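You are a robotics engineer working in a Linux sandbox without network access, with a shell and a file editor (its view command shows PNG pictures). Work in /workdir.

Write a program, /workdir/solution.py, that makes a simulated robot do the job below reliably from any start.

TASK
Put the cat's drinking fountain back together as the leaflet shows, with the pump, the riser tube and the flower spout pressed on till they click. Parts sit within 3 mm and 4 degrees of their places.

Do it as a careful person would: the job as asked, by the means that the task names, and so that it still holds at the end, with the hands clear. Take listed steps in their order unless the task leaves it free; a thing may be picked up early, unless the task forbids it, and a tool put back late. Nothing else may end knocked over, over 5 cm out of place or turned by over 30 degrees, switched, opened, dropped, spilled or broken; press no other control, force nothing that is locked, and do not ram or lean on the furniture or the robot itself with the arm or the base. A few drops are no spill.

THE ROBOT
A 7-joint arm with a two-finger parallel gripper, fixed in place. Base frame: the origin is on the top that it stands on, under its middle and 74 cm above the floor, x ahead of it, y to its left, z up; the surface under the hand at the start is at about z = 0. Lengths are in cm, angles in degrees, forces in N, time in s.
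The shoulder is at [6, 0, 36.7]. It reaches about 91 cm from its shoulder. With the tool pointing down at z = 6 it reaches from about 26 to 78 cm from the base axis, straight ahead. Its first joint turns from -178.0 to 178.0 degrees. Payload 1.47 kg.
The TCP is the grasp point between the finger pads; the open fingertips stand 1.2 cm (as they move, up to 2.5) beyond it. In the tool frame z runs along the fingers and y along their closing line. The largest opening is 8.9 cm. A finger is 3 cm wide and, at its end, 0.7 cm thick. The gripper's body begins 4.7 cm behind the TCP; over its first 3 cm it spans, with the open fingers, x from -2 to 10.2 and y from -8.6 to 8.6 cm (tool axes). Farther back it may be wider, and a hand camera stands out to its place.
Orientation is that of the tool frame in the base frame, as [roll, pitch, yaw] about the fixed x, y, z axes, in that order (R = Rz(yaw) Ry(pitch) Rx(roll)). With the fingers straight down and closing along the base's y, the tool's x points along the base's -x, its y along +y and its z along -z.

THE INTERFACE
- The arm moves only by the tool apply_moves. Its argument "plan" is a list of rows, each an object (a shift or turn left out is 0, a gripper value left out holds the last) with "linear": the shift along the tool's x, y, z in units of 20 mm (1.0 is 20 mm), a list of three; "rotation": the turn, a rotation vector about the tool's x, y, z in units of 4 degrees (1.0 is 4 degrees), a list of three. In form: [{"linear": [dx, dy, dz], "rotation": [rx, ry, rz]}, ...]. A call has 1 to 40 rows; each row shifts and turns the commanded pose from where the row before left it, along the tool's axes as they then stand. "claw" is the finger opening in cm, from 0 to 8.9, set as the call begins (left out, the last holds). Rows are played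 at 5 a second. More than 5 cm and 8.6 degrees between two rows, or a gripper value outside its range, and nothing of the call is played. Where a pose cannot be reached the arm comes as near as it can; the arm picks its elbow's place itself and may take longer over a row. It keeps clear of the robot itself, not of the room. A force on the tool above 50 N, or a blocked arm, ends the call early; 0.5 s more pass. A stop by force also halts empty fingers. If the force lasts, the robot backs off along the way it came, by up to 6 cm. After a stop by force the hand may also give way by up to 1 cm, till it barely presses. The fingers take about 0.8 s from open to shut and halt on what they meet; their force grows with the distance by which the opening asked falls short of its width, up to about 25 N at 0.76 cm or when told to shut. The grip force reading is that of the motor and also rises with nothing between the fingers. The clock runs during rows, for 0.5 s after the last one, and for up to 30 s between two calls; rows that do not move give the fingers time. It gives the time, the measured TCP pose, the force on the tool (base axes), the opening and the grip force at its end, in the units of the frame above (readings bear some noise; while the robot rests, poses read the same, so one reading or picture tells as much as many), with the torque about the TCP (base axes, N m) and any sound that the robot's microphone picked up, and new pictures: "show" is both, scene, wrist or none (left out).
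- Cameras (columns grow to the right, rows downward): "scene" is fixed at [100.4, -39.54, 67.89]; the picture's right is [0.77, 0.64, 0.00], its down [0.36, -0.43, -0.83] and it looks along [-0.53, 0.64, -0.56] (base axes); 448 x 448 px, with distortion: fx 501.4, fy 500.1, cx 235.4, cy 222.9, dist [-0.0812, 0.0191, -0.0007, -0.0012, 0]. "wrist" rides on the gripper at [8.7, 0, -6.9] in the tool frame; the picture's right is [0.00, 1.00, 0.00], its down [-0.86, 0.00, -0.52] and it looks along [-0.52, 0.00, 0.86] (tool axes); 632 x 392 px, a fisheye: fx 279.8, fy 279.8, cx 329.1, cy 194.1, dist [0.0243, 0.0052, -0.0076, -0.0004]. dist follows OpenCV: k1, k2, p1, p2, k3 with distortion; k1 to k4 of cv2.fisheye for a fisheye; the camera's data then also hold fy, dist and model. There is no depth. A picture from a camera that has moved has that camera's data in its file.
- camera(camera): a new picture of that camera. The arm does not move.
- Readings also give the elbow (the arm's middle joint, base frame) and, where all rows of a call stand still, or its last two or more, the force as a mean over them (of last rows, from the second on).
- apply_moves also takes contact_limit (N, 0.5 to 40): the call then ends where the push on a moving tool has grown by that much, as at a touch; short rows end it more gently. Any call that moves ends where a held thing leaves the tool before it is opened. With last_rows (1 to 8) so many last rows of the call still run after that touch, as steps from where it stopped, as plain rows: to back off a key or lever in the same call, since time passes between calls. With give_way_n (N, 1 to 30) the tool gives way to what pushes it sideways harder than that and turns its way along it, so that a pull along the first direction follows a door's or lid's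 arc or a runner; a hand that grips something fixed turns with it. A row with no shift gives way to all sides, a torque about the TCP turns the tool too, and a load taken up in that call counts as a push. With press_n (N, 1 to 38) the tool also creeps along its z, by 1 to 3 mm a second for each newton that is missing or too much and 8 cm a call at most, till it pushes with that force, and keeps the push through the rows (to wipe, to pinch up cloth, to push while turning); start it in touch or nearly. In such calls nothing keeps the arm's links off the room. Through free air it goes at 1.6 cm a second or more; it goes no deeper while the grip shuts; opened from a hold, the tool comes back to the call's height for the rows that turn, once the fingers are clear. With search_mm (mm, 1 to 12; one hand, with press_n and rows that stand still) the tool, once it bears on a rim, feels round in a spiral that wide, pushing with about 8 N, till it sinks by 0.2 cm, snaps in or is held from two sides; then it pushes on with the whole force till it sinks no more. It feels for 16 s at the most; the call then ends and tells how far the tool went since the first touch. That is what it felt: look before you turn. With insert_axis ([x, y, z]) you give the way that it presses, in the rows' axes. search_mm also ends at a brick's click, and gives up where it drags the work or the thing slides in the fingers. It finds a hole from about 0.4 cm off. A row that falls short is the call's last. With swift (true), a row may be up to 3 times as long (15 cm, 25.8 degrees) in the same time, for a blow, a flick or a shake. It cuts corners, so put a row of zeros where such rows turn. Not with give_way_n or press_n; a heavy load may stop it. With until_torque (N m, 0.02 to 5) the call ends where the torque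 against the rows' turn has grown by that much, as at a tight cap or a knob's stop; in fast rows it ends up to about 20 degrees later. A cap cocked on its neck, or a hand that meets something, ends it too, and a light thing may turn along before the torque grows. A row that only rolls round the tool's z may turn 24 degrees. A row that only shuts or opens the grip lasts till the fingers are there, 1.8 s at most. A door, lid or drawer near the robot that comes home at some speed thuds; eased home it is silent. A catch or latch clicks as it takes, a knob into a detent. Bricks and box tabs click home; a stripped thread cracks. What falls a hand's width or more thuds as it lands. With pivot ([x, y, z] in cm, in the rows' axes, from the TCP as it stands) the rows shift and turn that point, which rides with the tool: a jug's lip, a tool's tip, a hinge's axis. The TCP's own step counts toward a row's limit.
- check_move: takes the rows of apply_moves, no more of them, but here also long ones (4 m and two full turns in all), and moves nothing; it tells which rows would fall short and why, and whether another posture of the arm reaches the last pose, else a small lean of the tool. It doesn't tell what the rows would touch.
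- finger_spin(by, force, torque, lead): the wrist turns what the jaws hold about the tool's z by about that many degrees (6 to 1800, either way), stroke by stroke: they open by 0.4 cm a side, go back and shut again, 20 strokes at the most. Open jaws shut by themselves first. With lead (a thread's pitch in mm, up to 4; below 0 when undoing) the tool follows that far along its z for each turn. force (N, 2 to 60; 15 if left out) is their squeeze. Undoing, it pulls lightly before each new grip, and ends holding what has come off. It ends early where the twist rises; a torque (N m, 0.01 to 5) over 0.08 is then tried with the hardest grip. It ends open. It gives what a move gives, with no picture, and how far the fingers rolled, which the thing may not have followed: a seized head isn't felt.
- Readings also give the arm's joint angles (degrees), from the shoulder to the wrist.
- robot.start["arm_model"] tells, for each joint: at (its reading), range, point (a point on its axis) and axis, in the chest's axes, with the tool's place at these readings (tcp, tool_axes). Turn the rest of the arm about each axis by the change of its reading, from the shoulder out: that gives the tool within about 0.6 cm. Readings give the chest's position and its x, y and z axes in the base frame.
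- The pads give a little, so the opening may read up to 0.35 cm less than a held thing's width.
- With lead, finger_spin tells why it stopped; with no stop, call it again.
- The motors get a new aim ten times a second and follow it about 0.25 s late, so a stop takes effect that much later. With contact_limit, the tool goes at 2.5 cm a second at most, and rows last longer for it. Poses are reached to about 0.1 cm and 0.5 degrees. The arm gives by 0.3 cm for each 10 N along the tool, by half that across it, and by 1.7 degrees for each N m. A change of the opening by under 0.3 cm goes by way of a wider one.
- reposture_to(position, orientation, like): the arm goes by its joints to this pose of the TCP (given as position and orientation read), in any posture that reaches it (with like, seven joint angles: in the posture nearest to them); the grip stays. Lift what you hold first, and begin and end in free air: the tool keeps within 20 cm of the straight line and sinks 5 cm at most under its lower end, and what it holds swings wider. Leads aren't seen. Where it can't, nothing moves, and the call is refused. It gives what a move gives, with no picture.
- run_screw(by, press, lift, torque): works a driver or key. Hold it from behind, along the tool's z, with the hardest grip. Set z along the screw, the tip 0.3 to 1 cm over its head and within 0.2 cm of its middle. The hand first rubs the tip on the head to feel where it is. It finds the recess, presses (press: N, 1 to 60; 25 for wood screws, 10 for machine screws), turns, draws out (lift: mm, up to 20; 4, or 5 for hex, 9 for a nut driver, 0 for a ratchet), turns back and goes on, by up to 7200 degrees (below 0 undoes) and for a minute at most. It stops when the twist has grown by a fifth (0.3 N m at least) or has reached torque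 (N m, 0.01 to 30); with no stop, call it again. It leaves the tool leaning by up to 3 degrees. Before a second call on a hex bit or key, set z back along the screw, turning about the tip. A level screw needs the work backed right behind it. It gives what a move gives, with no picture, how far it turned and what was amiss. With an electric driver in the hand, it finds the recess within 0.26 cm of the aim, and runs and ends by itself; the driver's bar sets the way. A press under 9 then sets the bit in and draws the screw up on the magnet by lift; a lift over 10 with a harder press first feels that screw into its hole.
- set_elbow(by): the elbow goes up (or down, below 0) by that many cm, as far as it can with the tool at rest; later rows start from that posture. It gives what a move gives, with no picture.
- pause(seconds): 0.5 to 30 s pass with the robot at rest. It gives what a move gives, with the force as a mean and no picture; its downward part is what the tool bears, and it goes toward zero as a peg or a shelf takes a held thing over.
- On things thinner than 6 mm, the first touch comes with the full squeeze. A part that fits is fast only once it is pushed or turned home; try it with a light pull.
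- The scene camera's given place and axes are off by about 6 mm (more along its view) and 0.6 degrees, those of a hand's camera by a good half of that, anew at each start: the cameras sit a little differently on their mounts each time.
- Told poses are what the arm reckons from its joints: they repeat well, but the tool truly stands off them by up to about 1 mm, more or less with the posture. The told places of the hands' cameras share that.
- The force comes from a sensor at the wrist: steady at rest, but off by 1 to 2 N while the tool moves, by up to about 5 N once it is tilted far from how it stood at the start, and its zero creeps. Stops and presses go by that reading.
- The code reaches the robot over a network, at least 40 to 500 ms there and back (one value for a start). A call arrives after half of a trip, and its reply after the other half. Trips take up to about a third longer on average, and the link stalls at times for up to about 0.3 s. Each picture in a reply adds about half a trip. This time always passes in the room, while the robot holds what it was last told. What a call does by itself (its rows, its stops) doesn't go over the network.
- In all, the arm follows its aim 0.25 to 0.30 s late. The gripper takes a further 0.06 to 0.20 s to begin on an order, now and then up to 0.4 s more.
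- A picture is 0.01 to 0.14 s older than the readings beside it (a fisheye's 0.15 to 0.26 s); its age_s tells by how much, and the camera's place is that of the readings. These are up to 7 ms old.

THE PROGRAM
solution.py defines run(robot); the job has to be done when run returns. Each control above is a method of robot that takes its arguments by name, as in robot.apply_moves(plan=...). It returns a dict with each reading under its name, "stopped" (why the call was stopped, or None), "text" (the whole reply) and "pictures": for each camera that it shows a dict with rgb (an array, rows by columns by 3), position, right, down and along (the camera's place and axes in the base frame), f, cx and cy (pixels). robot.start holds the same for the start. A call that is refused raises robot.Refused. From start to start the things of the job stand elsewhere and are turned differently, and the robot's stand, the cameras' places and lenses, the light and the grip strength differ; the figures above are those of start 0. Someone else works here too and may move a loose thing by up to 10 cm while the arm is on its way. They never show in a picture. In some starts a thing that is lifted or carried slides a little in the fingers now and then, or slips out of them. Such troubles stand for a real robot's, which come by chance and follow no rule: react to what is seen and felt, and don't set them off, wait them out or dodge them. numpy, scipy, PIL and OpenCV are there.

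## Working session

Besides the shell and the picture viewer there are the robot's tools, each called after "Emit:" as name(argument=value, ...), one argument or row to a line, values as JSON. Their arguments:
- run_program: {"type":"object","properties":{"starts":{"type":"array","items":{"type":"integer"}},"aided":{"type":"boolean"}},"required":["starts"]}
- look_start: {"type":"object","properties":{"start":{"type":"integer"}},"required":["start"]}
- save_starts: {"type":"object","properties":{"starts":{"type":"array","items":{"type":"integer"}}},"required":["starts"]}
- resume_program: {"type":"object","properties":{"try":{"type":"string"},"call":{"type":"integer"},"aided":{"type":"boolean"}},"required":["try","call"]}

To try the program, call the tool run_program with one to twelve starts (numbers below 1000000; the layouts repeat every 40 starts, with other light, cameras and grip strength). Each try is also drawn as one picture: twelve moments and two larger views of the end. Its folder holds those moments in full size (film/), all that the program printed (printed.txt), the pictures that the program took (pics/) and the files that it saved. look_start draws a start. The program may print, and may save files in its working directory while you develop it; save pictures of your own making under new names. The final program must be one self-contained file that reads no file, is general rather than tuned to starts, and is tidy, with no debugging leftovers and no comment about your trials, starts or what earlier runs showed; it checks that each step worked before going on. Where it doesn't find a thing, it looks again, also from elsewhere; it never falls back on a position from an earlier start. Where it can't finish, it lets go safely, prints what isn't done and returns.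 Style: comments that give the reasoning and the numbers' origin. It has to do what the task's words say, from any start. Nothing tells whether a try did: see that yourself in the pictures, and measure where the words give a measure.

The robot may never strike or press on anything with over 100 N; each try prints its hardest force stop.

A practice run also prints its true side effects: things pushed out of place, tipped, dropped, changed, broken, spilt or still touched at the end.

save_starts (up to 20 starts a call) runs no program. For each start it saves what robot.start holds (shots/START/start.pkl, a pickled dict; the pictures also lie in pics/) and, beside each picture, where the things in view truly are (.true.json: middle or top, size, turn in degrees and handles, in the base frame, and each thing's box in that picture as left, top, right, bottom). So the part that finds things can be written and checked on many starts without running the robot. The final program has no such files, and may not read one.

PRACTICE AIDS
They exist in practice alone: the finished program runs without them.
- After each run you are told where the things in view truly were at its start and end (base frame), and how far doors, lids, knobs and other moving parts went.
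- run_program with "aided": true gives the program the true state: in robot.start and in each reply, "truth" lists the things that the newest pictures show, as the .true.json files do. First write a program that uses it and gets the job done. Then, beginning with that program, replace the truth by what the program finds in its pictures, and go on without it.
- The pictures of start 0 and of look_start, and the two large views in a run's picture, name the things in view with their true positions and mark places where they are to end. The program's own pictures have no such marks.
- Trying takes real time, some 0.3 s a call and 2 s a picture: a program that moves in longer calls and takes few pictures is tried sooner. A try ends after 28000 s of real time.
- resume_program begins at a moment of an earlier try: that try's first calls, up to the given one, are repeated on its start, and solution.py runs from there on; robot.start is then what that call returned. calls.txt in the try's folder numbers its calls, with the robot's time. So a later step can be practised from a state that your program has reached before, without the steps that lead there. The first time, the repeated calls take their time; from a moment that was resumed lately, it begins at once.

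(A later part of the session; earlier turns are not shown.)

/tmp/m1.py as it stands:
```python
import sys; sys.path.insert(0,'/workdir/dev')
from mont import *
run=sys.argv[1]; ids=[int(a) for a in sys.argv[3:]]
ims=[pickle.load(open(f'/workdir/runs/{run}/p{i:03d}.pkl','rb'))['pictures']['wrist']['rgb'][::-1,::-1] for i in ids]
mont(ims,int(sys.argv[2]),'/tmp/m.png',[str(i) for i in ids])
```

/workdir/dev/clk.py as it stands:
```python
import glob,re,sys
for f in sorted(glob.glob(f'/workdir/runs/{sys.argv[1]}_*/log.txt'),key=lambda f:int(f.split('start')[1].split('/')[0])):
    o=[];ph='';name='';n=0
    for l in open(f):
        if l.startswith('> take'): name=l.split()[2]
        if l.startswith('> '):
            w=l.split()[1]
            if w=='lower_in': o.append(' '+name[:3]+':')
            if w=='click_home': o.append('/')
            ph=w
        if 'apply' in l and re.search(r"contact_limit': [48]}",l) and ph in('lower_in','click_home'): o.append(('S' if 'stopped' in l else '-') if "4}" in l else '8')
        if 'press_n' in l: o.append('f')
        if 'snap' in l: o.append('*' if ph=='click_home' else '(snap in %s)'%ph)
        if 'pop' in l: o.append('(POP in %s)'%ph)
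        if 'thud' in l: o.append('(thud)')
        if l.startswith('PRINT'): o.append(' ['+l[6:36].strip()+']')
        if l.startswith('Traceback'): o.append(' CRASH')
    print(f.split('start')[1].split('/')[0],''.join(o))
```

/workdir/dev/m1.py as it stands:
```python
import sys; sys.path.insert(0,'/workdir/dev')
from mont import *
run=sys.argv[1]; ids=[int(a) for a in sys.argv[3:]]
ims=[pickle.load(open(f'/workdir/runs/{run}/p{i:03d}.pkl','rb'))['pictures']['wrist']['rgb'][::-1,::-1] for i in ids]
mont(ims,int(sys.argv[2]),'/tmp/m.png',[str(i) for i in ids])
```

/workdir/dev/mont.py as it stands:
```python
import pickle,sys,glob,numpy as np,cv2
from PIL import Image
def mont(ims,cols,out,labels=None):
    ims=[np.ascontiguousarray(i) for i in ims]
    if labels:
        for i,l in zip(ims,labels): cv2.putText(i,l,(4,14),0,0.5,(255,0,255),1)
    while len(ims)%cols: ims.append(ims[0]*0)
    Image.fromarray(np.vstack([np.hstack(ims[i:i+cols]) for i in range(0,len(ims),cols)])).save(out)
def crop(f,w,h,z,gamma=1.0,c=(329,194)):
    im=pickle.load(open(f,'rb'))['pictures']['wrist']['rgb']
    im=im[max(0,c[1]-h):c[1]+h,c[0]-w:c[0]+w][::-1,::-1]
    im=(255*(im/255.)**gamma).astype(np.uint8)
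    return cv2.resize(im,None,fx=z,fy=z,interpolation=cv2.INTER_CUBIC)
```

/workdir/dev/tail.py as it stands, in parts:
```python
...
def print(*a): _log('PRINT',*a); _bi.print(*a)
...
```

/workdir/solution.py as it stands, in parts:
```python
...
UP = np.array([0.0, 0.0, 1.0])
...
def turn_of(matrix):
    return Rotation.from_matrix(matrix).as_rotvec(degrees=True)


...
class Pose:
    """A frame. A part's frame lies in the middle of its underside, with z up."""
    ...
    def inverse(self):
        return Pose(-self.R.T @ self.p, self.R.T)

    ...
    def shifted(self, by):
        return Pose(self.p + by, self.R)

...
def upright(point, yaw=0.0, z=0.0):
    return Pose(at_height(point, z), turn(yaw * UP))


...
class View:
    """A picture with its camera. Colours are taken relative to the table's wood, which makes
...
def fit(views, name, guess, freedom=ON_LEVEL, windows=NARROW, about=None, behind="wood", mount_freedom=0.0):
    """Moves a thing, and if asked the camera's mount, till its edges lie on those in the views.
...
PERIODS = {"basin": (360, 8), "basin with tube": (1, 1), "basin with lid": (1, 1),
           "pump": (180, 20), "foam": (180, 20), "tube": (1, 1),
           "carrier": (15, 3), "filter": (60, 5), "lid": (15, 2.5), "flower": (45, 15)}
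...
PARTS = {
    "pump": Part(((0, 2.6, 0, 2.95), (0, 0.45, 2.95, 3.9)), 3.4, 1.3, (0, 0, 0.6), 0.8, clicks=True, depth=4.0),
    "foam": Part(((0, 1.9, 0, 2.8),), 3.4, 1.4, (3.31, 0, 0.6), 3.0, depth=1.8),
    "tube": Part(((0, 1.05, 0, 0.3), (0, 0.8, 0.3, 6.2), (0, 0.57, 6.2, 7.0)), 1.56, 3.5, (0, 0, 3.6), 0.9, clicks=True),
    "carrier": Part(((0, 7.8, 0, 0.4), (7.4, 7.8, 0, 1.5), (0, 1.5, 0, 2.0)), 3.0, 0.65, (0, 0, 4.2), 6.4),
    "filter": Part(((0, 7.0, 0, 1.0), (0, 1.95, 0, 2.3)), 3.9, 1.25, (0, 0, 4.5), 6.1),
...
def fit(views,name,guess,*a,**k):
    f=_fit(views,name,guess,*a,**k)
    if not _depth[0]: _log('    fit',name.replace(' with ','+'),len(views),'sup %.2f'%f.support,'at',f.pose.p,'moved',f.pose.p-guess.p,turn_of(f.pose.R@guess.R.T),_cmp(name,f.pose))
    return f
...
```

Emit:
run_program(
  starts=[56,57,58,59,60,61,62,63,64,65,66,67],
)

```text
start 56: the program ran to its end; ended at 431 s after 227 calls; force stops 0; side effects: none; picture: runs/042_start56/film.png
truly, at the start (base frame, cm): fountain basin middle [40.0, 33.0, 3.6], turned 0.0 degrees; foam block middle [37.2, 12.7, 1.4], turned -29.0 degrees; filter carrier middle [12.4, 37.6, 1.0], turned 15.0 degrees; carbon filter middle [79.1, 21.3, 1.2], turned -9.0 degrees; steel drinking lid middle [60.0, 40.5, 1.4], turned -1.0 degrees; cordless pump middle [41.4, 46.5, 2.0], turned 111.0 degrees; riser tube middle [43.1, 19.1, 3.5], turned 31.0 degrees; flower spout middle [32.7, 47.3, 1.4], turned -54.0 degrees; fern middle [-4.0, 56.0, 17.0], turned 130.0 degrees
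truly, at the end (base frame, cm): fountain basin middle [40.0, 33.0, 3.6], turned 0.0 degrees; steel drinking lid middle [40.1, 33.1, 8.1], turned 15.0 degrees; flower spout middle [40.0, 33.0, 11.2], turned 179.0 degrees; leaflet middle [41.0, 63.0, 13.3], turned 3.0 degrees

start 57: the program ran to its end; ended at 410 s after 228 calls; force stops 0; side effects: none; picture: runs/042_start57/film.png
truly, at the start (base frame, cm): fountain basin middle [36.1, 8.7, 3.6], turned -23.0 degrees; foam block middle [63.6, 20.8, 1.4], turned 161.0 degrees; filter carrier middle [16.3, 32.6, 1.0], turned 4.0 degrees; carbon filter middle [80.0, 14.3, 1.2], turned -32.0 degrees; steel drinking lid middle [62.2, 38.4, 1.4], turned 0.0 degrees; cordless pump middle [34.6, 30.7, 2.0], turned 85.0 degrees; riser tube middle [56.2, 10.9, 3.5], turned 64.0 degrees; flower spout middle [44.2, 32.0, 1.4], turned -134.0 degrees; leaflet middle [44.6, 60.6, 13.3], turned -3.0 degrees; fern middle [1.0, 51.0, 17.0], turned 130.0 degrees
truly, at the end (base frame, cm): fountain basin middle [36.1, 8.7, 3.6], turned -23.0 degrees; steel drinking lid middle [36.2, 8.7, 8.1], turned -8.0 degrees; flower spout middle [36.1, 8.7, 11.2], turned -158.0 degrees

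start 58: the program ran to its end; ended at 363 s after 207 calls; force stops 0; side effects: none; picture: runs/042_start58/film.png
truly, at the start (base frame, cm): fountain basin middle [53.0, -18.1, 3.6], turned 2.0 degrees; foam block middle [47.5, -3.9, 1.4], turned -156.0 degrees; filter carrier middle [74.6, -7.3, 1.0], turned -85.0 degrees; carbon filter middle [13.1, -24.3, 1.2], turned 180.0 degrees; steel drinking lid middle [30.5, -35.6, 1.4], turned 174.0 degrees; cordless pump middle [61.0, -31.3, 2.0], turned 18.0 degrees; riser tube middle [50.4, -46.2, 3.5], turned 27.0 degrees; flower spout middle [52.2, -38.0, 1.4], turned 137.0 degrees
truly, at the end (base frame, cm): fountain basin middle [53.0, -18.1, 3.6], turned 2.0 degrees; steel drinking lid middle [53.1, -18.2, 8.1], turned -163.0 degrees; flower spout middle [53.1, -18.1, 11.2], turned 138.0 degrees

start 59: the program ran to its end; ended at 349 s after 243 calls; force stops 0; side effects: none; picture: runs/042_start59/film.png
truly, at the start (base frame, cm): fountain basin middle [28.0, -39.5, 3.6], turned -6.0 degrees; foam block middle [11.5, -32.0, 1.4], turned -81.0 degrees; filter carrier middle [36.6, -6.3, 1.0], turned -64.0 degrees; carbon filter middle [18.8, -73.2, 1.2], turned -103.0 degrees; steel drinking lid middle [40.3, -60.0, 1.4], turned -88.0 degrees; cordless pump middle [41.9, -32.6, 2.0], turned -73.0 degrees; riser tube middle [24.4, -54.5, 3.5], turned 102.0 degrees; flower spout middle [31.6, -24.8, 1.4], turned -168.0 degrees
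truly, at the end (base frame, cm): fountain basin middle [28.0, -39.5, 3.6], turned -6.0 degrees; steel drinking lid middle [28.1, -39.6, 8.1], turned -96.0 degrees; flower spout middle [28.0, -39.5, 11.2], turned 40.0 degrees; leaflet middle [62.1, -42.0, 13.3], turned -86.0 degrees

start 60: the program ran to its end; ended at 392 s after 235 calls; force stops 0; side effects: none; picture: runs/042_start60/film.png
truly, at the start (base frame, cm): fountain basin middle [45.7, -27.7, 3.6], turned 180.0 degrees; foam block middle [47.7, -4.9, 1.4], turned -122.0 degrees; filter carrier middle [75.5, -33.2, 1.0], turned -153.0 degrees; carbon filter middle [6.5, -34.1, 1.2], turned -167.0 degrees; steel drinking lid middle [24.5, -35.5, 1.4], turned -180.0 degrees; cordless pump middle [39.7, -2.4, 2.0], turned 34.0 degrees; riser tube middle [47.9, -44.5, 3.5], turned 23.0 degrees; flower spout middle [37.9, -43.8, 1.4], turned -23.0 degrees; leaflet middle [49.1, -58.4, 13.3], turned -179.0 degrees
truly, at the end (base frame, cm): fountain basin middle [45.7, -27.7, 3.6], turned 180.0 degrees; steel drinking lid middle [45.8, -27.8, 8.1], turned 180.0 degrees; flower spout middle [45.7, -27.7, 11.2], turned -48.0 degrees; leaflet middle [49.1, -58.4, 13.3], turned -179.0 degrees

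start 61: the program ran to its end; ended at 524 s after 360 calls; force stops 0; side effects: none; picture: runs/042_start61/film.png
truly, at the start (base frame, cm): fountain basin middle [39.7, -27.3, 3.6], turned 177.0 degrees; foam block middle [26.7, -15.8, 1.4], turned 165.0 degrees; filter carrier middle [60.4, -12.8, 1.0], turned -68.0 degrees; carbon filter middle [1.2, -33.4, 1.2], turned -163.0 degrees; steel drinking lid middle [19.5, -35.5, 1.4], turned 180.0 degrees; cordless pump middle [44.4, -13.3, 2.0], turned -150.0 degrees; riser tube middle [27.3, -23.1, 3.5], turned -50.0 degrees; flower spout middle [54.2, -37.9, 1.4], turned -42.0 degrees; leaflet middle [41.7, -59.5, 13.3], turned 179.0 degrees
truly, at the end (base frame, cm): fountain basin middle [39.7, -27.3, 3.6], turned 177.0 degrees; steel drinking lid middle [39.7, -27.4, 8.1], turned 178.0 degrees; flower spout middle [39.7, -27.3, 11.2], turned -49.0 degrees; leaflet middle [41.7, -59.5, 13.3], turned 179.0 degrees
the carrier does not go home
the carrier was moved

start 62: the program ran to its end; ended at 404 s after 257 calls; force stops 0; side effects: none; picture: runs/042_start62/film.png
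truly, at the start (base frame, cm): fountain basin middle [33.9, 29.4, 3.6], turned -86.0 degrees; foam block middle [45.6, 44.5, 1.4], turned -135.0 degrees; filter carrier middle [44.9, 60.8, 1.0], turned -68.0 degrees; carbon filter middle [22.6, -2.4, 1.2], turned -75.0 degrees; steel drinking lid middle [40.5, 9.5, 1.4], turned -90.0 degrees; cordless pump middle [19.7, 40.9, 2.0], turned 142.0 degrees; riser tube middle [15.5, 48.8, 3.5], turned 179.0 degrees; flower spout middle [33.5, 42.8, 1.4], turned -98.0 degrees; leaflet middle [64.6, 27.5, 13.3], turned -90.0 degrees
truly, at the end (base frame, cm): fountain basin middle [33.9, 29.4, 3.6], turned -86.0 degrees; steel drinking lid middle [33.9, 29.5, 8.1], turned -85.0 degrees; flower spout middle [33.9, 29.4, 11.2], turned -130.0 degrees; leaflet middle [64.6, 27.5, 13.3], turned -90.0 degrees
the pump was moved

start 63: the program ran to its end; ended at 416 s after 238 calls; force stops 0; side effects: none; picture: runs/042_start63/film.png
truly, at the start (base frame, cm): fountain basin middle [29.2, -31.8, 3.6], turned 176.0 degrees; foam block middle [28.2, -8.2, 1.4], turned -45.0 degrees; filter carrier middle [61.5, -32.2, 1.0], turned 151.0 degrees; carbon filter middle [-9.1, -24.8, 1.2], turned 163.0 degrees; steel drinking lid middle [9.5, -40.5, 1.4], turned -180.0 degrees; cordless pump middle [44.7, -37.8, 2.0], turned 7.0 degrees; riser tube middle [47.6, -44.2, 3.5], turned 172.0 degrees; flower spout middle [31.8, -46.8, 1.4], turned 90.0 degrees; leaflet middle [34.2, -65.6, 13.3], turned 178.0 degrees
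truly, at the end (base frame, cm): fountain basin middle [29.2, -31.8, 3.6], turned 176.0 degrees; steel drinking lid middle [29.3, -31.9, 8.1], turned -139.0 degrees; flower spout middle [29.2, -31.8, 11.2], turned 76.0 degrees; leaflet middle [34.2, -65.6, 13.3], turned 178.0 degrees

start 64: the program ran to its end; ended at 386 s after 237 calls; force stops 0; side effects: none; picture: runs/042_start64/film.png
truly, at the start (base frame, cm): fountain basin middle [50.0, -23.1, 3.6], turned 180.0 degrees; foam block middle [35.5, -6.9, 1.4], turned -5.0 degrees; filter carrier middle [68.0, -0.1, 1.0], turned -147.0 degrees; carbon filter middle [9.7, -33.1, 1.2], turned -168.0 degrees; steel drinking lid middle [31.1, -24.1, 1.4], turned 179.0 degrees; cordless pump middle [41.5, -5.9, 2.0], turned -49.0 degrees; riser tube middle [62.5, -18.6, 3.5], turned 143.0 degrees; flower spout middle [42.3, -37.6, 1.4], turned -77.0 degrees
truly, at the end (base frame, cm): fountain basin middle [50.0, -23.1, 3.6], turned 180.0 degrees; steel drinking lid middle [50.1, -23.2, 8.1], turned -165.0 degrees; flower spout middle [50.0, -23.1, 11.2], turned 46.0 degrees; leaflet middle [52.4, -54.6, 13.3], turned -175.0 degrees
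the foam was moved

start 65: the program ran to its end; ended at 472 s after 282 calls; force stops 0; side effects: none; picture: runs/042_start65/film.png
truly, at the start (base frame, cm): fountain basin middle [54.0, -21.5, 3.6], turned 89.0 degrees; foam block middle [36.5, -36.2, 1.4], turned 150.0 degrees; filter carrier middle [79.9, -28.2, 1.0], turned 144.0 degrees; carbon filter middle [13.3, -25.7, 1.2], turned -165.0 degrees; steel drinking lid middle [34.2, -22.1, 1.4], turned 174.0 degrees; cordless pump middle [57.2, 1.0, 2.0], turned -85.0 degrees; riser tube middle [58.5, -7.8, 3.5], turned -25.0 degrees; flower spout middle [67.2, -12.0, 1.4], turned -61.0 degrees
truly, at the end (base frame, cm): fountain basin middle [54.0, -21.5, 3.6], turned 89.0 degrees; steel drinking lid middle [54.0, -21.6, 8.1], turned -167.0 degrees; flower spout middle [54.0, -21.5, 11.2], turned -137.0 degrees; leaflet middle [52.6, -53.0, 13.3], turned -173.0 degrees

start 66: the program ran to its end; ended at 374 s after 249 calls; force stops 0; side effects: none; picture: runs/042_start66/film.png
truly, at the start (base frame, cm): fountain basin middle [47.2, -41.7, 3.6], turned 77.0 degrees; foam block middle [41.1, -20.4, 1.4], turned 59.0 degrees; filter carrier middle [73.5, -26.5, 1.0], turned -150.0 degrees; carbon filter middle [13.5, -19.4, 1.2], turned -180.0 degrees; steel drinking lid middle [24.5, -40.5, 1.4], turned 180.0 degrees; cordless pump middle [36.7, -26.7, 2.0], turned -46.0 degrees; riser tube middle [47.9, -28.8, 3.5], turned 177.0 degrees; flower spout middle [61.3, -43.4, 1.4], turned -180.0 degrees
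truly, at the end (base frame, cm): fountain basin middle [47.2, -41.7, 3.6], turned 77.0 degrees; steel drinking lid middle [47.2, -41.7, 8.1], turned -163.0 degrees; flower spout middle [47.2, -41.7, 11.2], turned 123.0 degrees; leaflet middle [48.5, -64.8, 13.3], turned -177.0 degrees

start 67: the program ran to its end; ended at 368 s after 257 calls; force stops 0; side effects: none; picture: runs/042_start67/film.png
truly, at the start (base frame, cm): fountain basin middle [34.9, -35.3, 3.6], turned 95.0 degrees; foam block middle [22.4, -38.6, 1.4], turned -134.0 degrees; filter carrier middle [62.2, -35.8, 1.0], turned 160.0 degrees; carbon filter middle [6.1, -22.9, 1.2], turned -170.0 degrees; steel drinking lid middle [9.5, -40.5, 1.4], turned -180.0 degrees; cordless pump middle [20.1, -17.6, 2.0], turned -1.0 degrees; riser tube middle [29.9, -15.3, 3.5], turned -64.0 degrees; flower spout middle [43.1, -20.8, 1.4], turned 103.0 degrees; leaflet middle [27.3, -64.7, 13.3], turned 175.0 degrees
truly, at the end (base frame, cm): fountain basin middle [34.9, -35.3, 3.6], turned 95.0 degrees; steel drinking lid middle [35.0, -35.3, 8.1], turned 169.0 degrees; flower spout middle [34.9, -35.3, 11.2], turned 1.0 degrees; leaflet middle [27.3, -64.7, 13.3], turned 175.0 degrees
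```

```bash
cd /workdir; python3 dev/clk.py 042; grep -l "leant" runs/042*/log.txt; awk 'length>120{print FILENAME": "FNR": "length}' src/*.py
```

```text
56  pum:-/S* foa:S tub:-/S* car:-S fil:-S lid:S flo:-/S*
57  pum:-/S* foa:Sf tub:-/S* car:-S fil:-S lid:S flo:-/S*
58  pum:-/S* foa:Sf tub:-/S* car:-S fil:-S lid:S flo:-/S*
59  pum:-/S* foa:S tub:-/S* car:-S fil:-S lid:S flo:-/S*
60  pum:S-/S* foa:Sf tub:-/S* car:-S fil:-S lid:S flo:S-/S*
61  pum:-/S* foa:S tub:-/S* car:-SSSSSS(POP in lower_in)SSSSSSSSSSSSSSSS [the carrier does not go home]/SS* [the carrier was moved] car:-S fil:-S lid:S flo:-/S*
62  [the pump was moved] pum:-/S* foa:S tub:-/S* car:-S fil:-S lid:S flo:-/S*
63  pum:SSS-(snap in release) foa:S tub:-/S* car:-S fil:SS lid:S flo:-/S*
64  pum:-/S* [the foam was moved] foa:S tub:-/S* car:-S fil:-S lid:S flo:-/S*
65  pum:-/S* foa:S tub:-/S* car:-S fil:-S lid:S flo:-/S*
66  pum:-/S* foa:Sf tub:S-/S* car:-S fil:-S lid:S flo:-/S*
67  pum:-/S* foa:S tub:S-/S* car:-S fil:-S lid:S flo:SSSSSS-/S*
src/3_edges.py: 75: 124
src/3_edges.py: 159: 124
src/5_table.py: 35: 121
src/5_table.py: 295: 121
src/5_table.py: 320: 123
src/6_job.py: 168: 126
```

```bash
cd /workdir; ./lg 042 61 "> take carrier" 75
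```

```text
> take carrier
> choose_grasp carrier
 grasp spin 5 lean 0 roll 0.00 r 56.0 rest 0 3.0 0.4 True
 #110 apply 1 {'claw': 5.0} t 160.2 [39.64, -27.27, 18.04] F [0.1, -0.1, 0.0] T [0.02, 0.0, 0.0] gap 4.99
 #112 apply 15 t 164.0 [60.48, -13.11, 12.23] F [-0.1, -0.4, -0.2] T [0.07, -0.03, 0.01] gap 4.99
 fit carrier 1 sup 1.00 at [60.39 -12.77 0.] moved [-0.07 0.18 0.] [0. 0. -0.05]  p31
 #114 apply 15 {'cl': 4.006170672493588} t 167.9 [60.42, -12.83, 5.99] F [0.1, -0.5, -0.1] T [0.08, 0.0, 0.0] gap 4.99
 fit carrier 1 sup 1.00 at [60.38 -12.73 0.] moved [-0.01 0.04 0.] [0. 0. 0.01]  p32
 #116 apply 8 {'cl': 4.006170671143127} t 170.4 [60.38, -12.76, 3.15] F [-0.1, -0.4, -0.1] T [0.06, -0.02, 0.01] gap 4.99
 fit carrier 1 sup 0.97 at [60.38 -12.78 0.] moved [-0. -0.04 0.] [0. 0. 0.03]  p33
 #118 apply 1 {'claw': 0.0} t 171.8 [60.38, -12.75, 3.16] F [-0.1, -0.6, 0.1] T [0.12, -0.05, 0.01] gap 3.01
 #119 apply 6 t 173.7 [60.37, -12.75, 6.11] F [0.1, -0.2, -0.7] T [0.04, 0.0, 0.0] gap 3.01
 hold carrier [0.95, 0.95, 0.24, 0.21] moved [0. -0.02 0.01] [-0.3 0.29 0.22]  p34
> put_in
 #122 apply 13 t 177.3 [44.65, -19.71, 16.26] F [0.1, -0.4, -0.6] T [0.07, 0.01, 0.01] gap 3.01
 hold carrier [0.94, 0.94, 0.16, 0.19] moved [0. -0.02 -0.04] [0.05 0. 0.03]  p35
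 fit basin+tube 1 sup 0.92 at [39.7 -27.23 0.] moved [-0.05 0.06 0.] [0. 0. 0.] 
 #124 apply 6 t 179.4 [39.7, -27.35, 16.26] F [0.2, -0.2, -0.4] T [0.04, 0.01, 0.01] gap 3.01
 #125 apply 5 {'cl': 4.00430641843485} t 181.1 [39.71, -27.28, 14.93] F [-0.2, -0.5, -0.7] T [0.07, -0.05, 0.0] gap 3.01
 hold carrier [0.22, 0.23, 0.14, 0.2] moved [0. 0. 0.] [0. 0. 0.]  p36
> lower_in
 #127 apply 6 t 183.2 [39.66, -27.34, 13.98] F [0.0, -0.6, -0.2] T [0.08, -0.01, 0.01] gap 3.01
 #128 apply 40 {'cl': 4} t 191.8 [39.71, -27.31, 8.02] F [0.1, -0.3, -0.4] T [0.06, 0.01, 0.01] gap 3.01
 #129 apply 11 {'cl': 4} t 193.7 [39.72, -27.35, 7.63] F [0.0, -0.2, 0.4] T [0.01, 0.03, -0.01] gap 3.01 STOP6
 hold carrier [0.17, 0.15, 0.17, 0.2] moved [0. 0. 0.] [0. 0. 0.]  p37
 #131 apply 3 t 195.2 [39.71, -27.35, 7.94] F [-0.1, -0.7, -0.5] T [0.11, -0.02, 0.0] gap 3.01
 #132 apply 3 t 196.4 [39.69, -27.27, 7.93] F [0.0, -0.5, -0.8] T [0.08, 0.0, 0.0] gap 3.01
 #133 apply 11 {'cl': 4} t 198.2 [39.68, -27.32, 7.63] F [0.2, -0.4, 0.3] T [0.02, -0.05, 0.03] gap 3.01 STOP6
 hold carrier [0.18, 0.14, 0.17, 0.2] moved [0. 0. 0.] [0. 0. 0.]  p38
 #135 apply 3 t 199.7 [39.64, -27.23, 7.94] F [-0.1, -0.5, -0.4] T [0.06, -0.03, 0.0] gap 3.01
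 #136 apply 3 t 200.9 [39.73, -27.4, 7.9] F [0.1, -0.5, -0.7] T [0.08, 0.01, 0.0] gap 3.01
 #137 apply 10 {'cl': 4} t 202.5 [39.73, -27.42, 7.63] F [-0.8, 0.1, 0.6] T [0.05, -0.03, 0.0] gap 3.01 STOP5
 hold carrier [0.16, 0.14, 0.13, 0.2] moved [0. 0. 0.] [0. 0. 0.]  p39
 #139 apply 3 t 204.1 [39.75, -27.39, 7.92] F [-0.1, -0.2, -0.3] T [0.04, -0.03, 0.0] gap 3.01
 #140 apply 3 t 205.3 [39.8, -27.27, 7.92] F [0.1, -0.4, -0.5] T [0.07, 0.01, 0.0] gap 3.01
 #141 apply 10 {'cl': 4} t 206.8 [39.81, -27.3, 7.63] F [0.0, -0.6, -0.1] T [0.08, 0.01, 0.01] gap 3.01 STOP4
 hold carrier [0.21, 0.16, 0.14, 0.18] moved [0. 0. 0.] [0. 0. 0.]  p40
 #143 apply 3 t 208.3 [39.8, -27.29, 7.91] F [0.2, -0.6, -0.5] T [0.1, 0.02, 0.0] gap 3.01
 #144 apply 3 t 209.6 [39.59, -27.31, 7.94] F [0.6, -0.3, -0.6] T [0.06, 0.04, 0.0] gap 3.01
 #145 apply 11 {'cl': 4} t 211.2 [39.61, -27.33, 7.66] F [-0.1, -0.1, 0.2] T [0.02, -0.05, 0.0] gap 3.01 STOP5
 hold carrier [0.19, 0.09, 0.14, 0.2] moved [0. 0. 0.] [0. 0. 0.]  p41
 #147 apply 3 t 212.6 [39.61, -27.34, 7.91] F [0.2, -0.3, -0.6] T [0.06, 0.01, 0.0] gap 3.01
 #148 apply 3 t 213.9 [39.81, -27.38, 7.96] F [-1.0, -0.6, -0.2] T [0.12, 0.06, 0.0] gap 3.01
 #149 apply 11 {'cl': 4} t 215.4 [39.79, -27.39, 7.68] F [-0.9, -0.1, 0.2] T [0.08, 0.03, 0.02] gap 3.01 STOP4
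 hold carrier [0.17, 0.16, 0.15, 0.19] moved [0. 0. 0.] [0. 0. 0.]  p42
 #151 apply 4 t 217.1 [39.8, -27.35, 7.85] F [-1.5, 0.9, -4.5] T [0.14, -0.03, -0.01] gap 3.01
 #152 apply 3 t 218.4 [39.74, -27.24, 8.05] F [0.4, -0.5, -0.3] T [0.09, 0.05, 0.0] gap 3.01 heard: pop
 #153 apply 11 {'cl': 4} t 220.1 [39.79, -27.26, 7.62] F [0.0, 0.1, 0.5] T [-0.05, -0.01, 0.0] gap 3.01 STOP6
 hold carrier [0.18, 0.15, 0.16, 0.19] moved [0. 0. 0.] [0. 0. 0.]  p43
 #155 apply 4 t 221.8 [39.79, -27.24, 7.9] F [0.0, -0.5, -0.6] T [0.08, 0.0, 0.0] gap 3.01
 #156 apply 3 t 223.1 [39.65, -27.44, 7.93] F [0.0, -0.3, 0.0] T [0.09, -0.04, 0.0] gap 3.01
 #157 apply 11 {'cl': 4} t 224.4 [39.66, -27.43, 7.83] F [0.1, -0.3, 0.7] T [0.09, -0.01, 0.0] gap 3.01 STOP3
 hold carrier [0.13, 0.1, 0.12, 0.21] moved [0. 0. 0.] [0. 0. 0.]  p44
 #159 apply 4 t 226.0 [39.62, -27.46, 8.12] F [0.7, -0.2, -1.4] T [0.07, 0.01, -0.01] gap 3.01
 #160 apply 4 t 227.5 [39.86, -27.3, 8.14] F [0.1, -0.3, -0.5] T [0.06, 0.02, 0.0] gap 3.01
 #161 apply 12 {'cl': 4} t 229.4 [39.87, -27.33, 7.62] F [0.1, -0.2, 0.3] T [0.03, 0.0, 0.0] gap 3.01 STOP7
 hold carrier [0.17, 0.16, 0.14, 0.21] moved [0. 0. 0.] [0. 0. 0.]  p45
 #163 apply 4 t 231.1 [39.84, -27.31, 7.9] F [0.0, -0.4, -0.6] T [0.07, -0.01, 0.0] gap 3.01
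 #164 apply 4 t 232.6 [39.57, -27.26, 7.98] F [0.0, -0.4, -0.5] T [0.04, -0.04, 0.0] gap 3.01
 #165 apply 11 {'cl': 4} t 234.2 [39.61, -27.25, 7.62] F [0.1, -0.1, 0.3] T [0.01, 0.03, -0.01] gap 3.01 STOP5
 hold carrier [0.1, 0.11, 0.13, 0.23] moved [0. 0. 0.] [0. 0. 0.]  p46
 #167 apply 4 t 235.9 [39.56, -27.22, 7.9] F [0.1, -0.3, -0.4] T [0.06, 0.0, 0.0] gap 3.01
 #168 apply 4 t 237.3 [39.76, -27.49, 7.91] F [-1.0, 1.8, -1.0] T [0.15, 0.04, -0.01] gap 3.01
 #169 apply 10 {'cl': 4} t 238.9 [39.8, -27.45, 7.63] F [-0.6, 0.9, 0.1] T [0.03, 0.03, -0.01] gap 3.01 STOP4
 hold carrier [0.17, 0.16, 0.13, 0.24] moved [0. 0. 0.] [0. 0. 0.]  p47
 #171 apply 4 t 240.5 [39.82, -27.44, 7.87] F [-1.1, 2.1, -1.0] T [0.17, 0.05, -0.01] gap 3.01
 #172 apply 4 t 242.0 [39.76, -27.22, 7.95] F [-0.1, -0.2, -0.6] T [0.03, -0.02, -0.01] gap 3.01
 #173 apply 11 {'cl': 4} t 243.8 [39.84, -27.29, 7.6] F [-0.6, -0.1, 0.2] T [0.01, -0.1, -0.01] gap 3.01 STOP6
 hold carrier [0.15, 0.16, 0.13, 0.22] moved [0. 0. 0.] [0. 0. 0.]  p48
 #175 apply 4 t 245.5 [39.77, -27.2, 7.91] F [0.2, -0.2, -0.5] T [0.03, 0.02, -0.01] gap 3.01
 #176 apply 4 t 246.9 [39.6, -27.44, 7.88] F [1.5, 0.3, -0.6] T [0.05, -0.02, 0.0] gap 3.01
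 #177 apply 10 {'cl': 4} t 248.5 [39.6, -27.45, 7.6] F [0.6, 0.2, 0.6] T [0.03, -0.08, -0.02] gap 3.01 STOP5
 hold carrier [0.12, 0.11, 0.15, 0.21] moved [0. 0. 0.] [0. 0. 0.]  p49
 #179 apply 4 t 250.2 [39.58, -27.41, 7.91] F [2.8, 0.5, -1.5] T [0.12, -0.13, 0.0] gap 3.01
 #180 apply 4 t 251.7 [39.87, -27.36, 7.94] F [-0.1, -0.6, -0.2] T [0.1, 0.0, -0.01] gap 3.01
```

```bash
cd /workdir; ./lg 042 67 "> take flower" 60
```

```text
> take flower
> choose_grasp flower
 grasp spin 72 lean 0 roll 0.00 r 42.7 rest 0 4.5 0.4 True
 #206 apply 1 {'claw': 6.5} t 302.9 [34.96, -35.36, 17.08] F [0.0, 0.1, 0.4] T [-0.01, 0.01, -0.02] gap 6.48
 #208 apply 18 t 307.2 [43.12, -20.94, 11.86] F [0.2, -0.4, 0.3] T [0.05, 0.05, -0.01] gap 6.48
 fit flower 1 sup 0.82 at [43.08 -20.79 0.] moved [-0.08 0.21 0.] [0. 0. -0.23]  p59
 #210 apply 13 {'cl': 4.009756681951908} t 310.6 [43.08, -20.74, 6.6] F [0.0, -0.6, 0.5] T [0.08, 0.02, 0.0] gap 6.48
 fit flower 1 sup 0.97 at [43.05 -20.77 0.] moved [-0.04 0.01 0.] [0. 0. -0.48]  p60
 #212 apply 10 {'cl': 4.013798029168158} t 313.3 [43.08, -20.7, 2.89] F [-0.1, -0.4, 0.4] T [0.07, 0.0, -0.01] gap 6.48
 fit flower 1 sup 0.81 at [43.05 -20.77 0.] moved [0.01 0. 0.] [0. 0. 0.16]  p61
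 #214 apply 1 {'claw': 0.0} t 315.4 [43.09, -20.75, 2.89] F [-0.2, -0.1, 0.5] T [0.02, 0.0, -0.01] gap 4.43
 #215 apply 6 t 317.2 [43.05, -20.76, 5.87] F [-0.1, -0.8, -0.1] T [0.13, -0.01, -0.01] gap 4.43
 hold flower [0.98, 0.98, 0.2, 0.06] moved [-0. 0. 0.01] [-0. -0. -0.]  p62
> put_in
 #218 apply 20 t 322.1 [34.96, -35.38, 16.01] F [-0.1, -0.2, 0.2] T [0.03, 0.01, -0.01] gap 4.4
 hold flower [0.0, 0.91, 0.91, 0.03] moved [0. 0. 0.34] [0. 0. 0.]  p63
 fit basin+lid 1 sup 0.88 at [34.98 -35.34 0.] moved [0.02 -0.01 0.] [0. 0. 0.] 
 #220 apply 4 {'cl': 4.008726645227372} t 323.6 [34.99, -35.36, 15.04] F [-0.6, -0.2, 0.7] T [0.03, -0.08, -0.01] gap 4.4
 hold flower [0.91, 0.05, 0.05, 0.25] moved [-0. -0. -0.01] [0. 0. 0.]  p64
> lower_in
 #222 apply 6 t 325.6 [34.99, -35.4, 14.13] F [-0.2, -0.1, 0.5] T [0.03, -0.02, -0.01] gap 4.4
 #223 apply 8 {'cl': 4} t 327.4 [34.99, -35.38, 13.66] F [-0.8, 0.3, 1.1] T [0.1, 0.0, -0.01] gap 4.4 STOP6
 hold flower [0.86, 0.86, 0.06, 0.22] moved [0. -0. 0.02] [-0. -0. 0.]  p65
 #225 apply 3 t 328.7 [35.02, -35.45, 13.93] F [0.0, -0.5, 0.2] T [0.08, 0.02, -0.01] gap 4.4
 #226 apply 3 t 329.9 [34.98, -35.33, 13.92] F [-0.1, -0.2, 0.2] T [0.03, 0.0, -0.01] gap 4.4
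 #227 apply 7 {'cl': 4} t 331.6 [34.95, -35.29, 13.57] F [-0.9, 0.4, 1.0] T [0.06, -0.01, -0.02] gap 4.4 STOP6
 hold flower [0.91, 0.09, 0.06, 0.23] moved [-0. -0. -0.03] [-0. -0. 0.]  p66
 #229 apply 4 t 333.2 [34.97, -35.32, 13.9] F [0.0, -0.4, 0.2] T [0.07, 0.02, -0.02] gap 4.4
 #230 apply 3 t 334.4 [35.03, -35.53, 13.87] F [0.2, -0.2, 0.6] T [0.02, 0.05, -0.02] gap 4.4
 #231 apply 6 {'cl': 4} t 335.7 [35.04, -35.54, 13.78] F [-0.3, -0.1, 0.7] T [0.05, -0.01, -0.02] gap 4.4 STOP4
 hold flower [0.91, 0.91, 0.05, 0.18] moved [0. 0. 0.04] [0. 0. 0.]  p67
 #233 apply 3 t 337.1 [35.02, -35.52, 13.98] F [-0.5, -0.2, 0.3] T [0.03, -0.06, -0.01] gap 4.4
 #234 apply 3 t 338.3 [35.13, -35.24, 14.12] F [-0.3, -0.2, 0.4] T [0.04, -0.04, -0.01] gap 4.4
 #235 apply 8 {'cl': 4} t 340.0 [35.04, -35.29, 13.63] F [-0.9, -0.6, 0.8] T [0.13, 0.01, -0.01] gap 4.4 STOP6
 hold flower [0.91, 0.09, 0.07, 0.19] moved [-0. 0. -0.05] [0. 0. -0.]  p68
 #237 apply 4 t 341.6 [35.08, -35.29, 13.99] F [-0.6, -0.4, 0.3] T [0.07, -0.07, -0.01] gap 4.4
 #238 apply 3 t 342.9 [34.88, -35.4, 13.97] F [-0.2, 0.1, 0.5] T [-0.01, -0.02, -0.01] gap 4.4
 #239 apply 7 {'cl': 4} t 344.6 [34.88, -35.35, 13.55] F [-0.7, 0.5, 0.7] T [0.11, -0.04, -0.01] gap 4.4 STOP6
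 hold flower [0.91, 0.09, 0.06, 0.22] moved [0. 0. 0.] [0. -0. 0.]  p69
 #241 apply 3 t 345.9 [34.89, -35.35, 13.87] F [-0.8, -0.3, 0.4] T [0.04, -0.11, -0.01] gap 4.4
 #242 apply 3 t 347.1 [35.15, -35.46, 13.87] F [-0.9, -0.3, 0.2] T [0.04, -0.13, -0.02] gap 4.4
 #243 apply 6 {'cl': 4} t 348.3 [35.16, -35.48, 13.78] F [-0.7, -0.5, 0.9] T [0.08, -0.08, -0.02] gap 4.4 STOP3
 hold flower [0.91, 0.91, 0.08, 0.2] moved [0. 0. 0.02] [0. 0. -0.]  p70
 #245 apply 3 t 349.6 [35.14, -35.48, 14.08] F [-0.3, 0.0, -0.2] T [0.0, -0.04, -0.02] gap 4.4
 #246 apply 4 t 351.0 [34.92, -35.21, 14.09] F [-0.4, -0.4, 0.6] T [0.06, -0.04, -0.01] gap 4.4
 #247 apply 8 {'cl': 4} t 353.3 [34.97, -35.22, 13.31] F [-0.3, -0.3, 0.3] T [0.05, 0.04, 0.0] gap 4.4
> release
 #248 apply 1 {'claw': 5.3} t 354.8 [34.97, -35.22, 13.31] F [0.3, -0.2, 0.4] T [0.03, 0.06, 0.0] gap 5.27
 #249 apply 6 t 356.7 [35.01, -35.24, 18.27] F [0.0, -0.5, 0.3] T [0.08, 0.02, -0.01] gap 5.27
 fit flower 1 sup 0.91 at [34.94 -35.29 9.94] moved [-0.04 0.05 0.14] [-1.16 -0.9 -0.]  p71
> click_home
 #252 apply 4 t 358.3 [34.98, -35.34, 18.03] F [-0.1, -0.4, 0.5] T [0.06, 0.0, -0.01] gap 5.27
 #253 apply 1 {'claw': 0.0} t 359.7 [34.97, -35.33, 18.02] F [-0.3, -0.2, 0.7] T [0.03, -0.04, -0.01] gap 0.0
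 #254 apply 7 {'cl': 4.004363323846608} t 361.7 [35.0, -35.33, 15.56] F [-0.3, 0.0, 0.5] T [-0.01, -0.04, -0.01] gap 0.0
 #255 apply 11 {'cl': 4} t 363.7 [35.01, -35.34, 14.92] F [0.2, -0.2, 1.2] T [0.04, 0.05, -0.01] gap 0.0 heard: snap STOP7
 #256 apply 5 t 365.4 [34.94, -35.3, 18.03] F [-0.2, -0.3, 0.4] T [0.05, -0.02, -0.01] gap 0.0
 #257 apply 8 t 367.6 [34.9, -35.28, 25.97] F [-0.4, -0.5, 0.4] T [0.07, -0.05, -0.01] gap 0.0
END calls 257 pics 71 real 488
```

```bash
cd /workdir; for s in 56 57 58 59 60 61 62 63 64 65 66 67; do python3 - $s <<'E'
import sys,re
L=open(f'/workdir/runs/042_start{sys.argv[1]}/log.txt').read().split('\n')
o=[];name=None;z0=None
for i,l in enumerate(L):
    if l.startswith('> take'): name=l.split()[2]; o.append('| '+name[:3])
    if name in('carrier','filter','lid'):
        if "'claw': 0.0" in l and z0 is None: z0=float(re.search(r', ([-\d.]+)\] F',l).group(1))
        if 'hold' in l: 
            m=re.search(r'\[(.*?)\] moved \[(.*?)\]',l); o.append('%.2f'%max(map(float,m.group(1).split(',')))+('(%.2f)'%float(m.group(2).split()[2]) if abs(float(m.group(2).split()[2]))>.1 else ''))
        if l.startswith('> release') and z0:
            k=i-1
            while ' apply' not in L[k]: k-=1
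            o.append('dz=%.2f'%(float(re.search(r', ([-\d.]+)\] F',L[k]).group(1))-z0-dict(carrier=4.2,filter=4.5,lid=6.7)[name]))
            f=next(x for x in L[i:] if 'fit '+name in x); o.append('seen %s %s'%(f.split()[4],re.search(r'moved \[(.*?)\]',f).group(1).split()[2]))
    if l.startswith('> take'): z0=None
s=' '.join(o); s=re.sub(r'\| (pum|foa|tub|flo) ?','',s); print(sys.argv[1],s[:330])
E
done; python3 dev/m1.py 042_start61 2 35 36 37 38
```

```text
56 | car 0.98 0.97 0.26 dz=0.15 seen 0.91 0.05 | fil 0.91 0.96 dz=-4.53 seen 1.00 0. | fil 0.95 0.87 0.85 dz=0.03 seen 0.62 -0.01 | lid 1.00 0.97 1.00 dz=0.02 seen 0.95 0. 
57 | car 0.96 0.96 0.95 dz=-0.01 seen 0.91 0.16 | fil 0.95 0.95 dz=-4.53 seen 1.00 0. | fil 0.92 0.79 0.78 dz=-0.02 seen 0.65 -0.12 | lid 1.00 0.95 0.99 dz=-0.01 seen 0.96 -0.01 
58 | car 0.96 0.90 0.90 dz=0.00 seen 0.85 0.04 | fil 0.95 0.87 0.84 dz=-0.01 seen 0.68 -0.15 | lid 0.97 0.93 0.97 dz=0.00 seen 0.96 -0.02 
59 | car 0.97 0.97 dz=-4.20 seen 0.99 0. | car 0.96 0.96 0.96 dz=0.01 seen 0.87 0.01 | fil 0.88 0.90 dz=-4.48 seen 1.00 0. | fil 0.90 0.85 0.90 dz=0.01 seen 0.58 -0.12 | lid 0.99 0.95 0.98 dz=-0.01 seen 0.95 -0.03 
60 | car 0.98 0.98 dz=-4.20 seen 0.99 0. | car 0.93 0.93 0.93 dz=0.03 seen 0.89 -0.06 | fil 0.93 0.87 0.87(0.56) dz=0.52 seen 0.68 -0.04 | lid 1.00 0.94 1.00 dz=-0.01 seen 0.95 -0. 
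61 | car 0.95 0.94 0.23 0.20 0.20 0.20 0.21 0.20 0.19 0.19 0.21 0.21 0.23 0.24 0.22 0.21 0.23 0.20 0.22 0.21 0.21 0.25 0.20 0.21 0.23 0.49(0.27) dz=-3.98 seen 1.00 0. | car | car 0.95 0.94 0.93 dz=0.01 seen 0.87 -0.08 | fil 0.97 0.90 0.89 dz=0.00 seen 0.77 -0.07 | lid 1.00 0.93 1.00 dz=0.00 seen 0.90 -0.03 
62 | car 0.99 1.00 dz=-4.21 seen 0.90 0. | car 0.94 0.91 0.90 dz=-0.00 seen 0.86 0.04 | fil 0.90 0.92 dz=-4.51 seen 1.00 0. | fil 0.96 0.84 0.85 dz=-0.02 seen 0.76 -0.08 | lid 0.97 0.89 1.00 dz=-0.00 seen 0.95 0.02 
63 | car 0.97 0.89 0.92 dz=0.01 seen 0.82 -0.02 | fil 0.97 0.84(0.56) 0.79 0.65 dz=0.58 seen 0.65 -0.01 | lid 1.00 0.87 0.98 dz=0.01 seen 0.96 0.01 
64 | car 0.98 0.94 0.92 dz=-0.04 seen 0.88 0.1 | fil 0.93 0.85 0.85 dz=0.00 seen 0.61 0.01 | lid 0.99 0.95 0.99 dz=0.01 seen 0.94 0.03 
65 | car 0.94 0.94 dz=-4.10 seen 0.99 0. | car 0.98 0.90 0.90 dz=-0.02 seen 0.84 0.03 | fil 0.93 0.58 0.59 dz=-0.02 seen 0.26 -0.14 | lid 0.98 0.93 0.97 dz=-0.01 seen 0.96 -0.01 
66 | car 0.99 0.99 dz=-4.20 seen 1.00 0. | car 0.98 0.94 0.94 dz=0.02 seen 0.88 0.07 | fil 0.95 0.95 dz=-4.50 seen 1.00 0. | fil 0.92 0.86 0.87 dz=0.03 seen 0.73 0. | lid 0.97 0.85 0.98 dz=0.04 seen 0.95 -0.04 
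67 | car 0.97 0.91 dz=-4.18 seen 0.82 0. | car 0.88 0.91 0.90 0.74 dz=0.22 seen 0.78 0.03 | fil 0.92 0.86 0.94 dz=-0.10 seen 0.63 -0.05 | lid 0.95 0.88 0.99 dz=-0.02 seen 0.96 -0.01 
```

View /tmp/m.png

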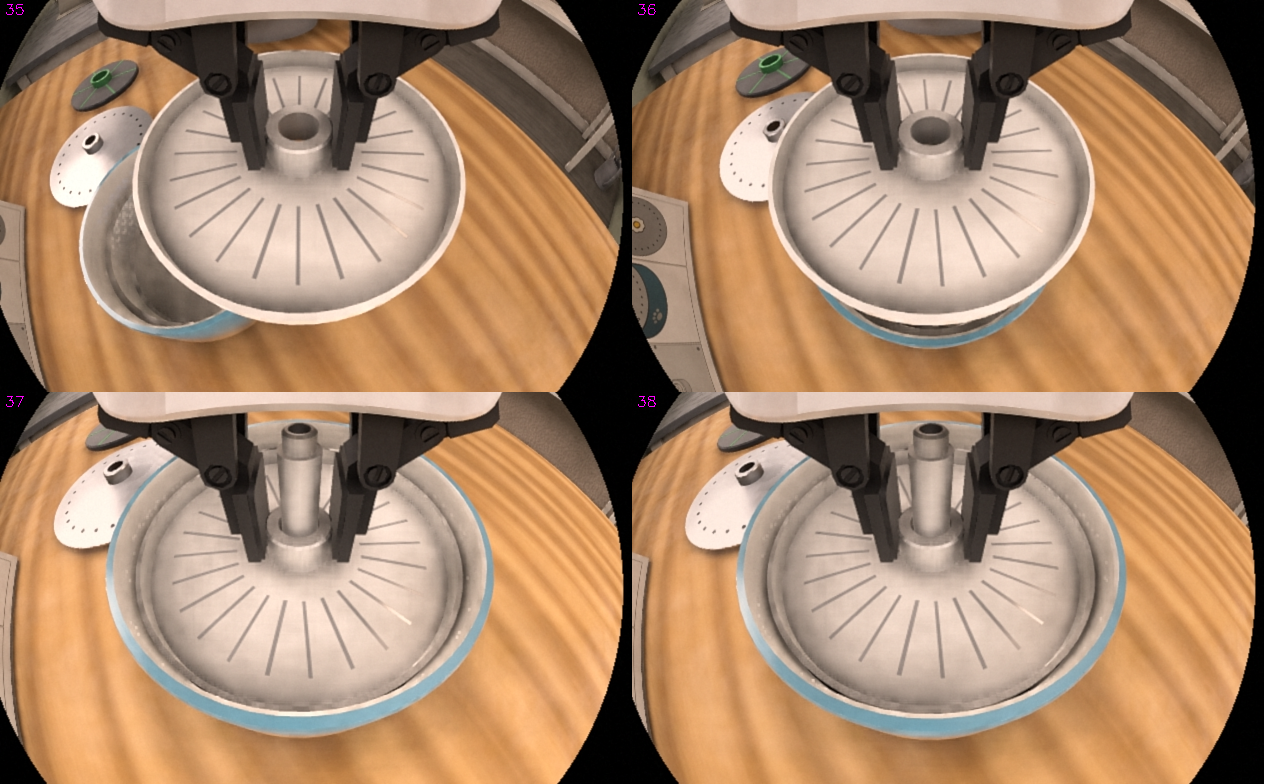

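```bash
cd /workdir; cat dev/caselib.py | head -30; cat > dev/t11.py <<'E'
import pickle,sys,re,glob
exec(open('/workdir/solution.py').read().split('# ======== DEV TAIL')[0])
np.set_printoptions(precision=2,suppress=True,linewidth=200)
def load(run,k):
    d=pickle.load(open(f'/workdir/runs/{run}/p{k:03d}.pkl','rb'))
    return d,View(d['pictures']['wrist'],d['gap'],d['mount'],d['wood'])
def cases(pat,lim=.8):
    for f in sorted(glob.glob(f'/workdir/runs/{pat}/log.txt')):
        k=0;prev=1
        for l in open(f):
            m=re.search(r'pic (\d+)',l)
            if m: k=int(m.group(1))
            if l.startswith('> take'): prev=1
            m=re.search(r'hold (\w+) \[(.*?)\] moved \[(.*?)\]',l)
            if m:
                s=max(map(float,m.group(2).split(','))); dz=float(m.group(3).split()[2])
                if (s<lim and s<prev-.15) or abs(dz)>.15: yield f.split('/')[-2],k,m.group(1),s,dz
                prev=s
if __name__=='__main__':
  for run,k,name,s,dz in cases(sys.argv[1]):
    if not PARTS[name].disc: continue
    d,v=load(run,k); tool=Pose(*d['tool']); h=Pose(*d['in_hand']); pose=tool@h
    per,step=PERIODS[name]
    fs=[fit([v],name,pose.shifted(-sl*UP)@upright((0,0),y),(.2,.2,.3,3,3,3),behind=b) for b in('wood','grey') for sl in(0,.3,.6,.9) for y in np.arange(-per/2,per/2,step)]
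    f=max(fs,key=lambda f:f.support); n=tool.inverse()@f.pose
    print(run,k,name,s,dz,'z %.1f'%pose.p[2],'-> %.2f'%f.support,n.p-h.p,turn_of(n.R@h.R.T))
E
OMP_NUM_THREADS=1 python3 dev/t11.py '04[12]*'; OMP_NUM_THREADS=1 python3 dev/t11.py '03[0-7]*' | head -40
```

```text
exec(open('/workdir/dev/lib.py').read())
def load(d,k):
    return pickle.load(open(f'{d}/p{k:03d}.pkl','rb'))
def mkview(r): return View(r['pictures']['wrist'],r['gap'],r['mount'],r['wood'])
def case_list():
    out=[]
    for d in sorted(glob.glob('/workdir/runs/*'),key=lambda d:(d.split('_')[0],int(d.split('start')[1]))):
        run=d.split('/')[-1][:3]
        if run<'016' or not glob.glob(d+'/log.txt'): continue
        for l in open(d+'/log.txt'):
            w=l.split()
            if l.startswith('CASE'):
                a,b,c=map(int,w[2:5]); out.append((d,w[1],list(range(a,b+1)),list(range(b+1,c+1)),np.array(w[5:8],float),np.array(w[8:11],float)))
            if l.startswith('DROP') and run=='016':
                i=int(w[-1]); out.append((d,w[1],list(range(i,i+4)),[],None,None))
    return out
def open_case(c):
    d,name,hi,lo,at,near=c; R=[load(d,k) for k in hi]; Q=[load(d,k) for k in lo]; T={}
    for r in R+Q: T.update(truths(r['truth']))
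    things={k:Pose(*v) for k,v in R[0]['things'].items() if k!=name}
    return dict(tag=d.split('/')[-1].replace('_start','/'),name=name,high=[mkview(r) for r in R],low=[mkview(r) for r in Q],t=T.get(name),T=T,things=things,at=Pose(*R[0]['tool']).p,near=near,room=R[0].get('room'),plant=R[0].get('plant'))

def job(c):
    j=Job.__new__(Job); j.table=Table(); j.things=j.table.things; j.things.update(c['things']); j.table.plant=c['plant']; j.done=[]
    if c['room'] is not None: j.table.room=c['room'].astype(float)
    else: j.table.note(c['high'])
    return j
def show(F,c):
    t=c['t']; return ' '.join('%.2f/e%.1f/%.0f'%(f.support,np.linalg.norm(f.pose.of(PARTS[c['name']].middle)-t['centre']),f.pose.tilt) for f in F[:3])
names=[a for a in sys.argv[1:] if a in PARTS]; ALL='all' in sys.argv; TAGS=[a for a in sys.argv[1:] if '/' in a]
042_start56 36 carrier 0.26 0.08 z 11.8 -> 0.96 [0.01 0.02 0.1 ] [-0.05  0.05 11.41]
042_start60 49 filter 0.87 0.56 z 11.8 -> 0.91 [-0.11  0.02  0.63] [-0.   -0.14  0.76]
042_start61 36 carrier 0.23 0.0 z 11.8 -> 0.94 [0.04 0.01 0.26] [ 0.1   0.01 10.68]
042_start61 59 carrier 0.49 0.27 z 2.5 -> 0.96 [-0.03  0.    0.25] [-0.04  0.24 -5.19]
042_start63 50 filter 0.84 0.56 z 12.9 -> 0.85 [-0.15  0.05  0.65] [-0.2   0.05 -0.76]
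042_start65 62 filter 0.58 -0.03 z 13.1 -> 0.84 [-0.11 -0.04  0.  ] [-0.65 -0.32 -8.22]
042_start67 43 carrier 0.74 0.02 z 4.5 -> 0.74 [ 0.02  0.02 -0.  ] [-0.01 -0.1   0.02]
037_start19 54 filter 0.68 0.09 z 5.9 -> 0.69 [-0.05  0.04  0.1 ] [ 0.23 -0.31  0.25]
037_start25 50 filter 0.56 0.08 z 13.0 -> 0.86 [-0.06 -0.04  0.09] [-0.56 -0.1  -3.61]
```

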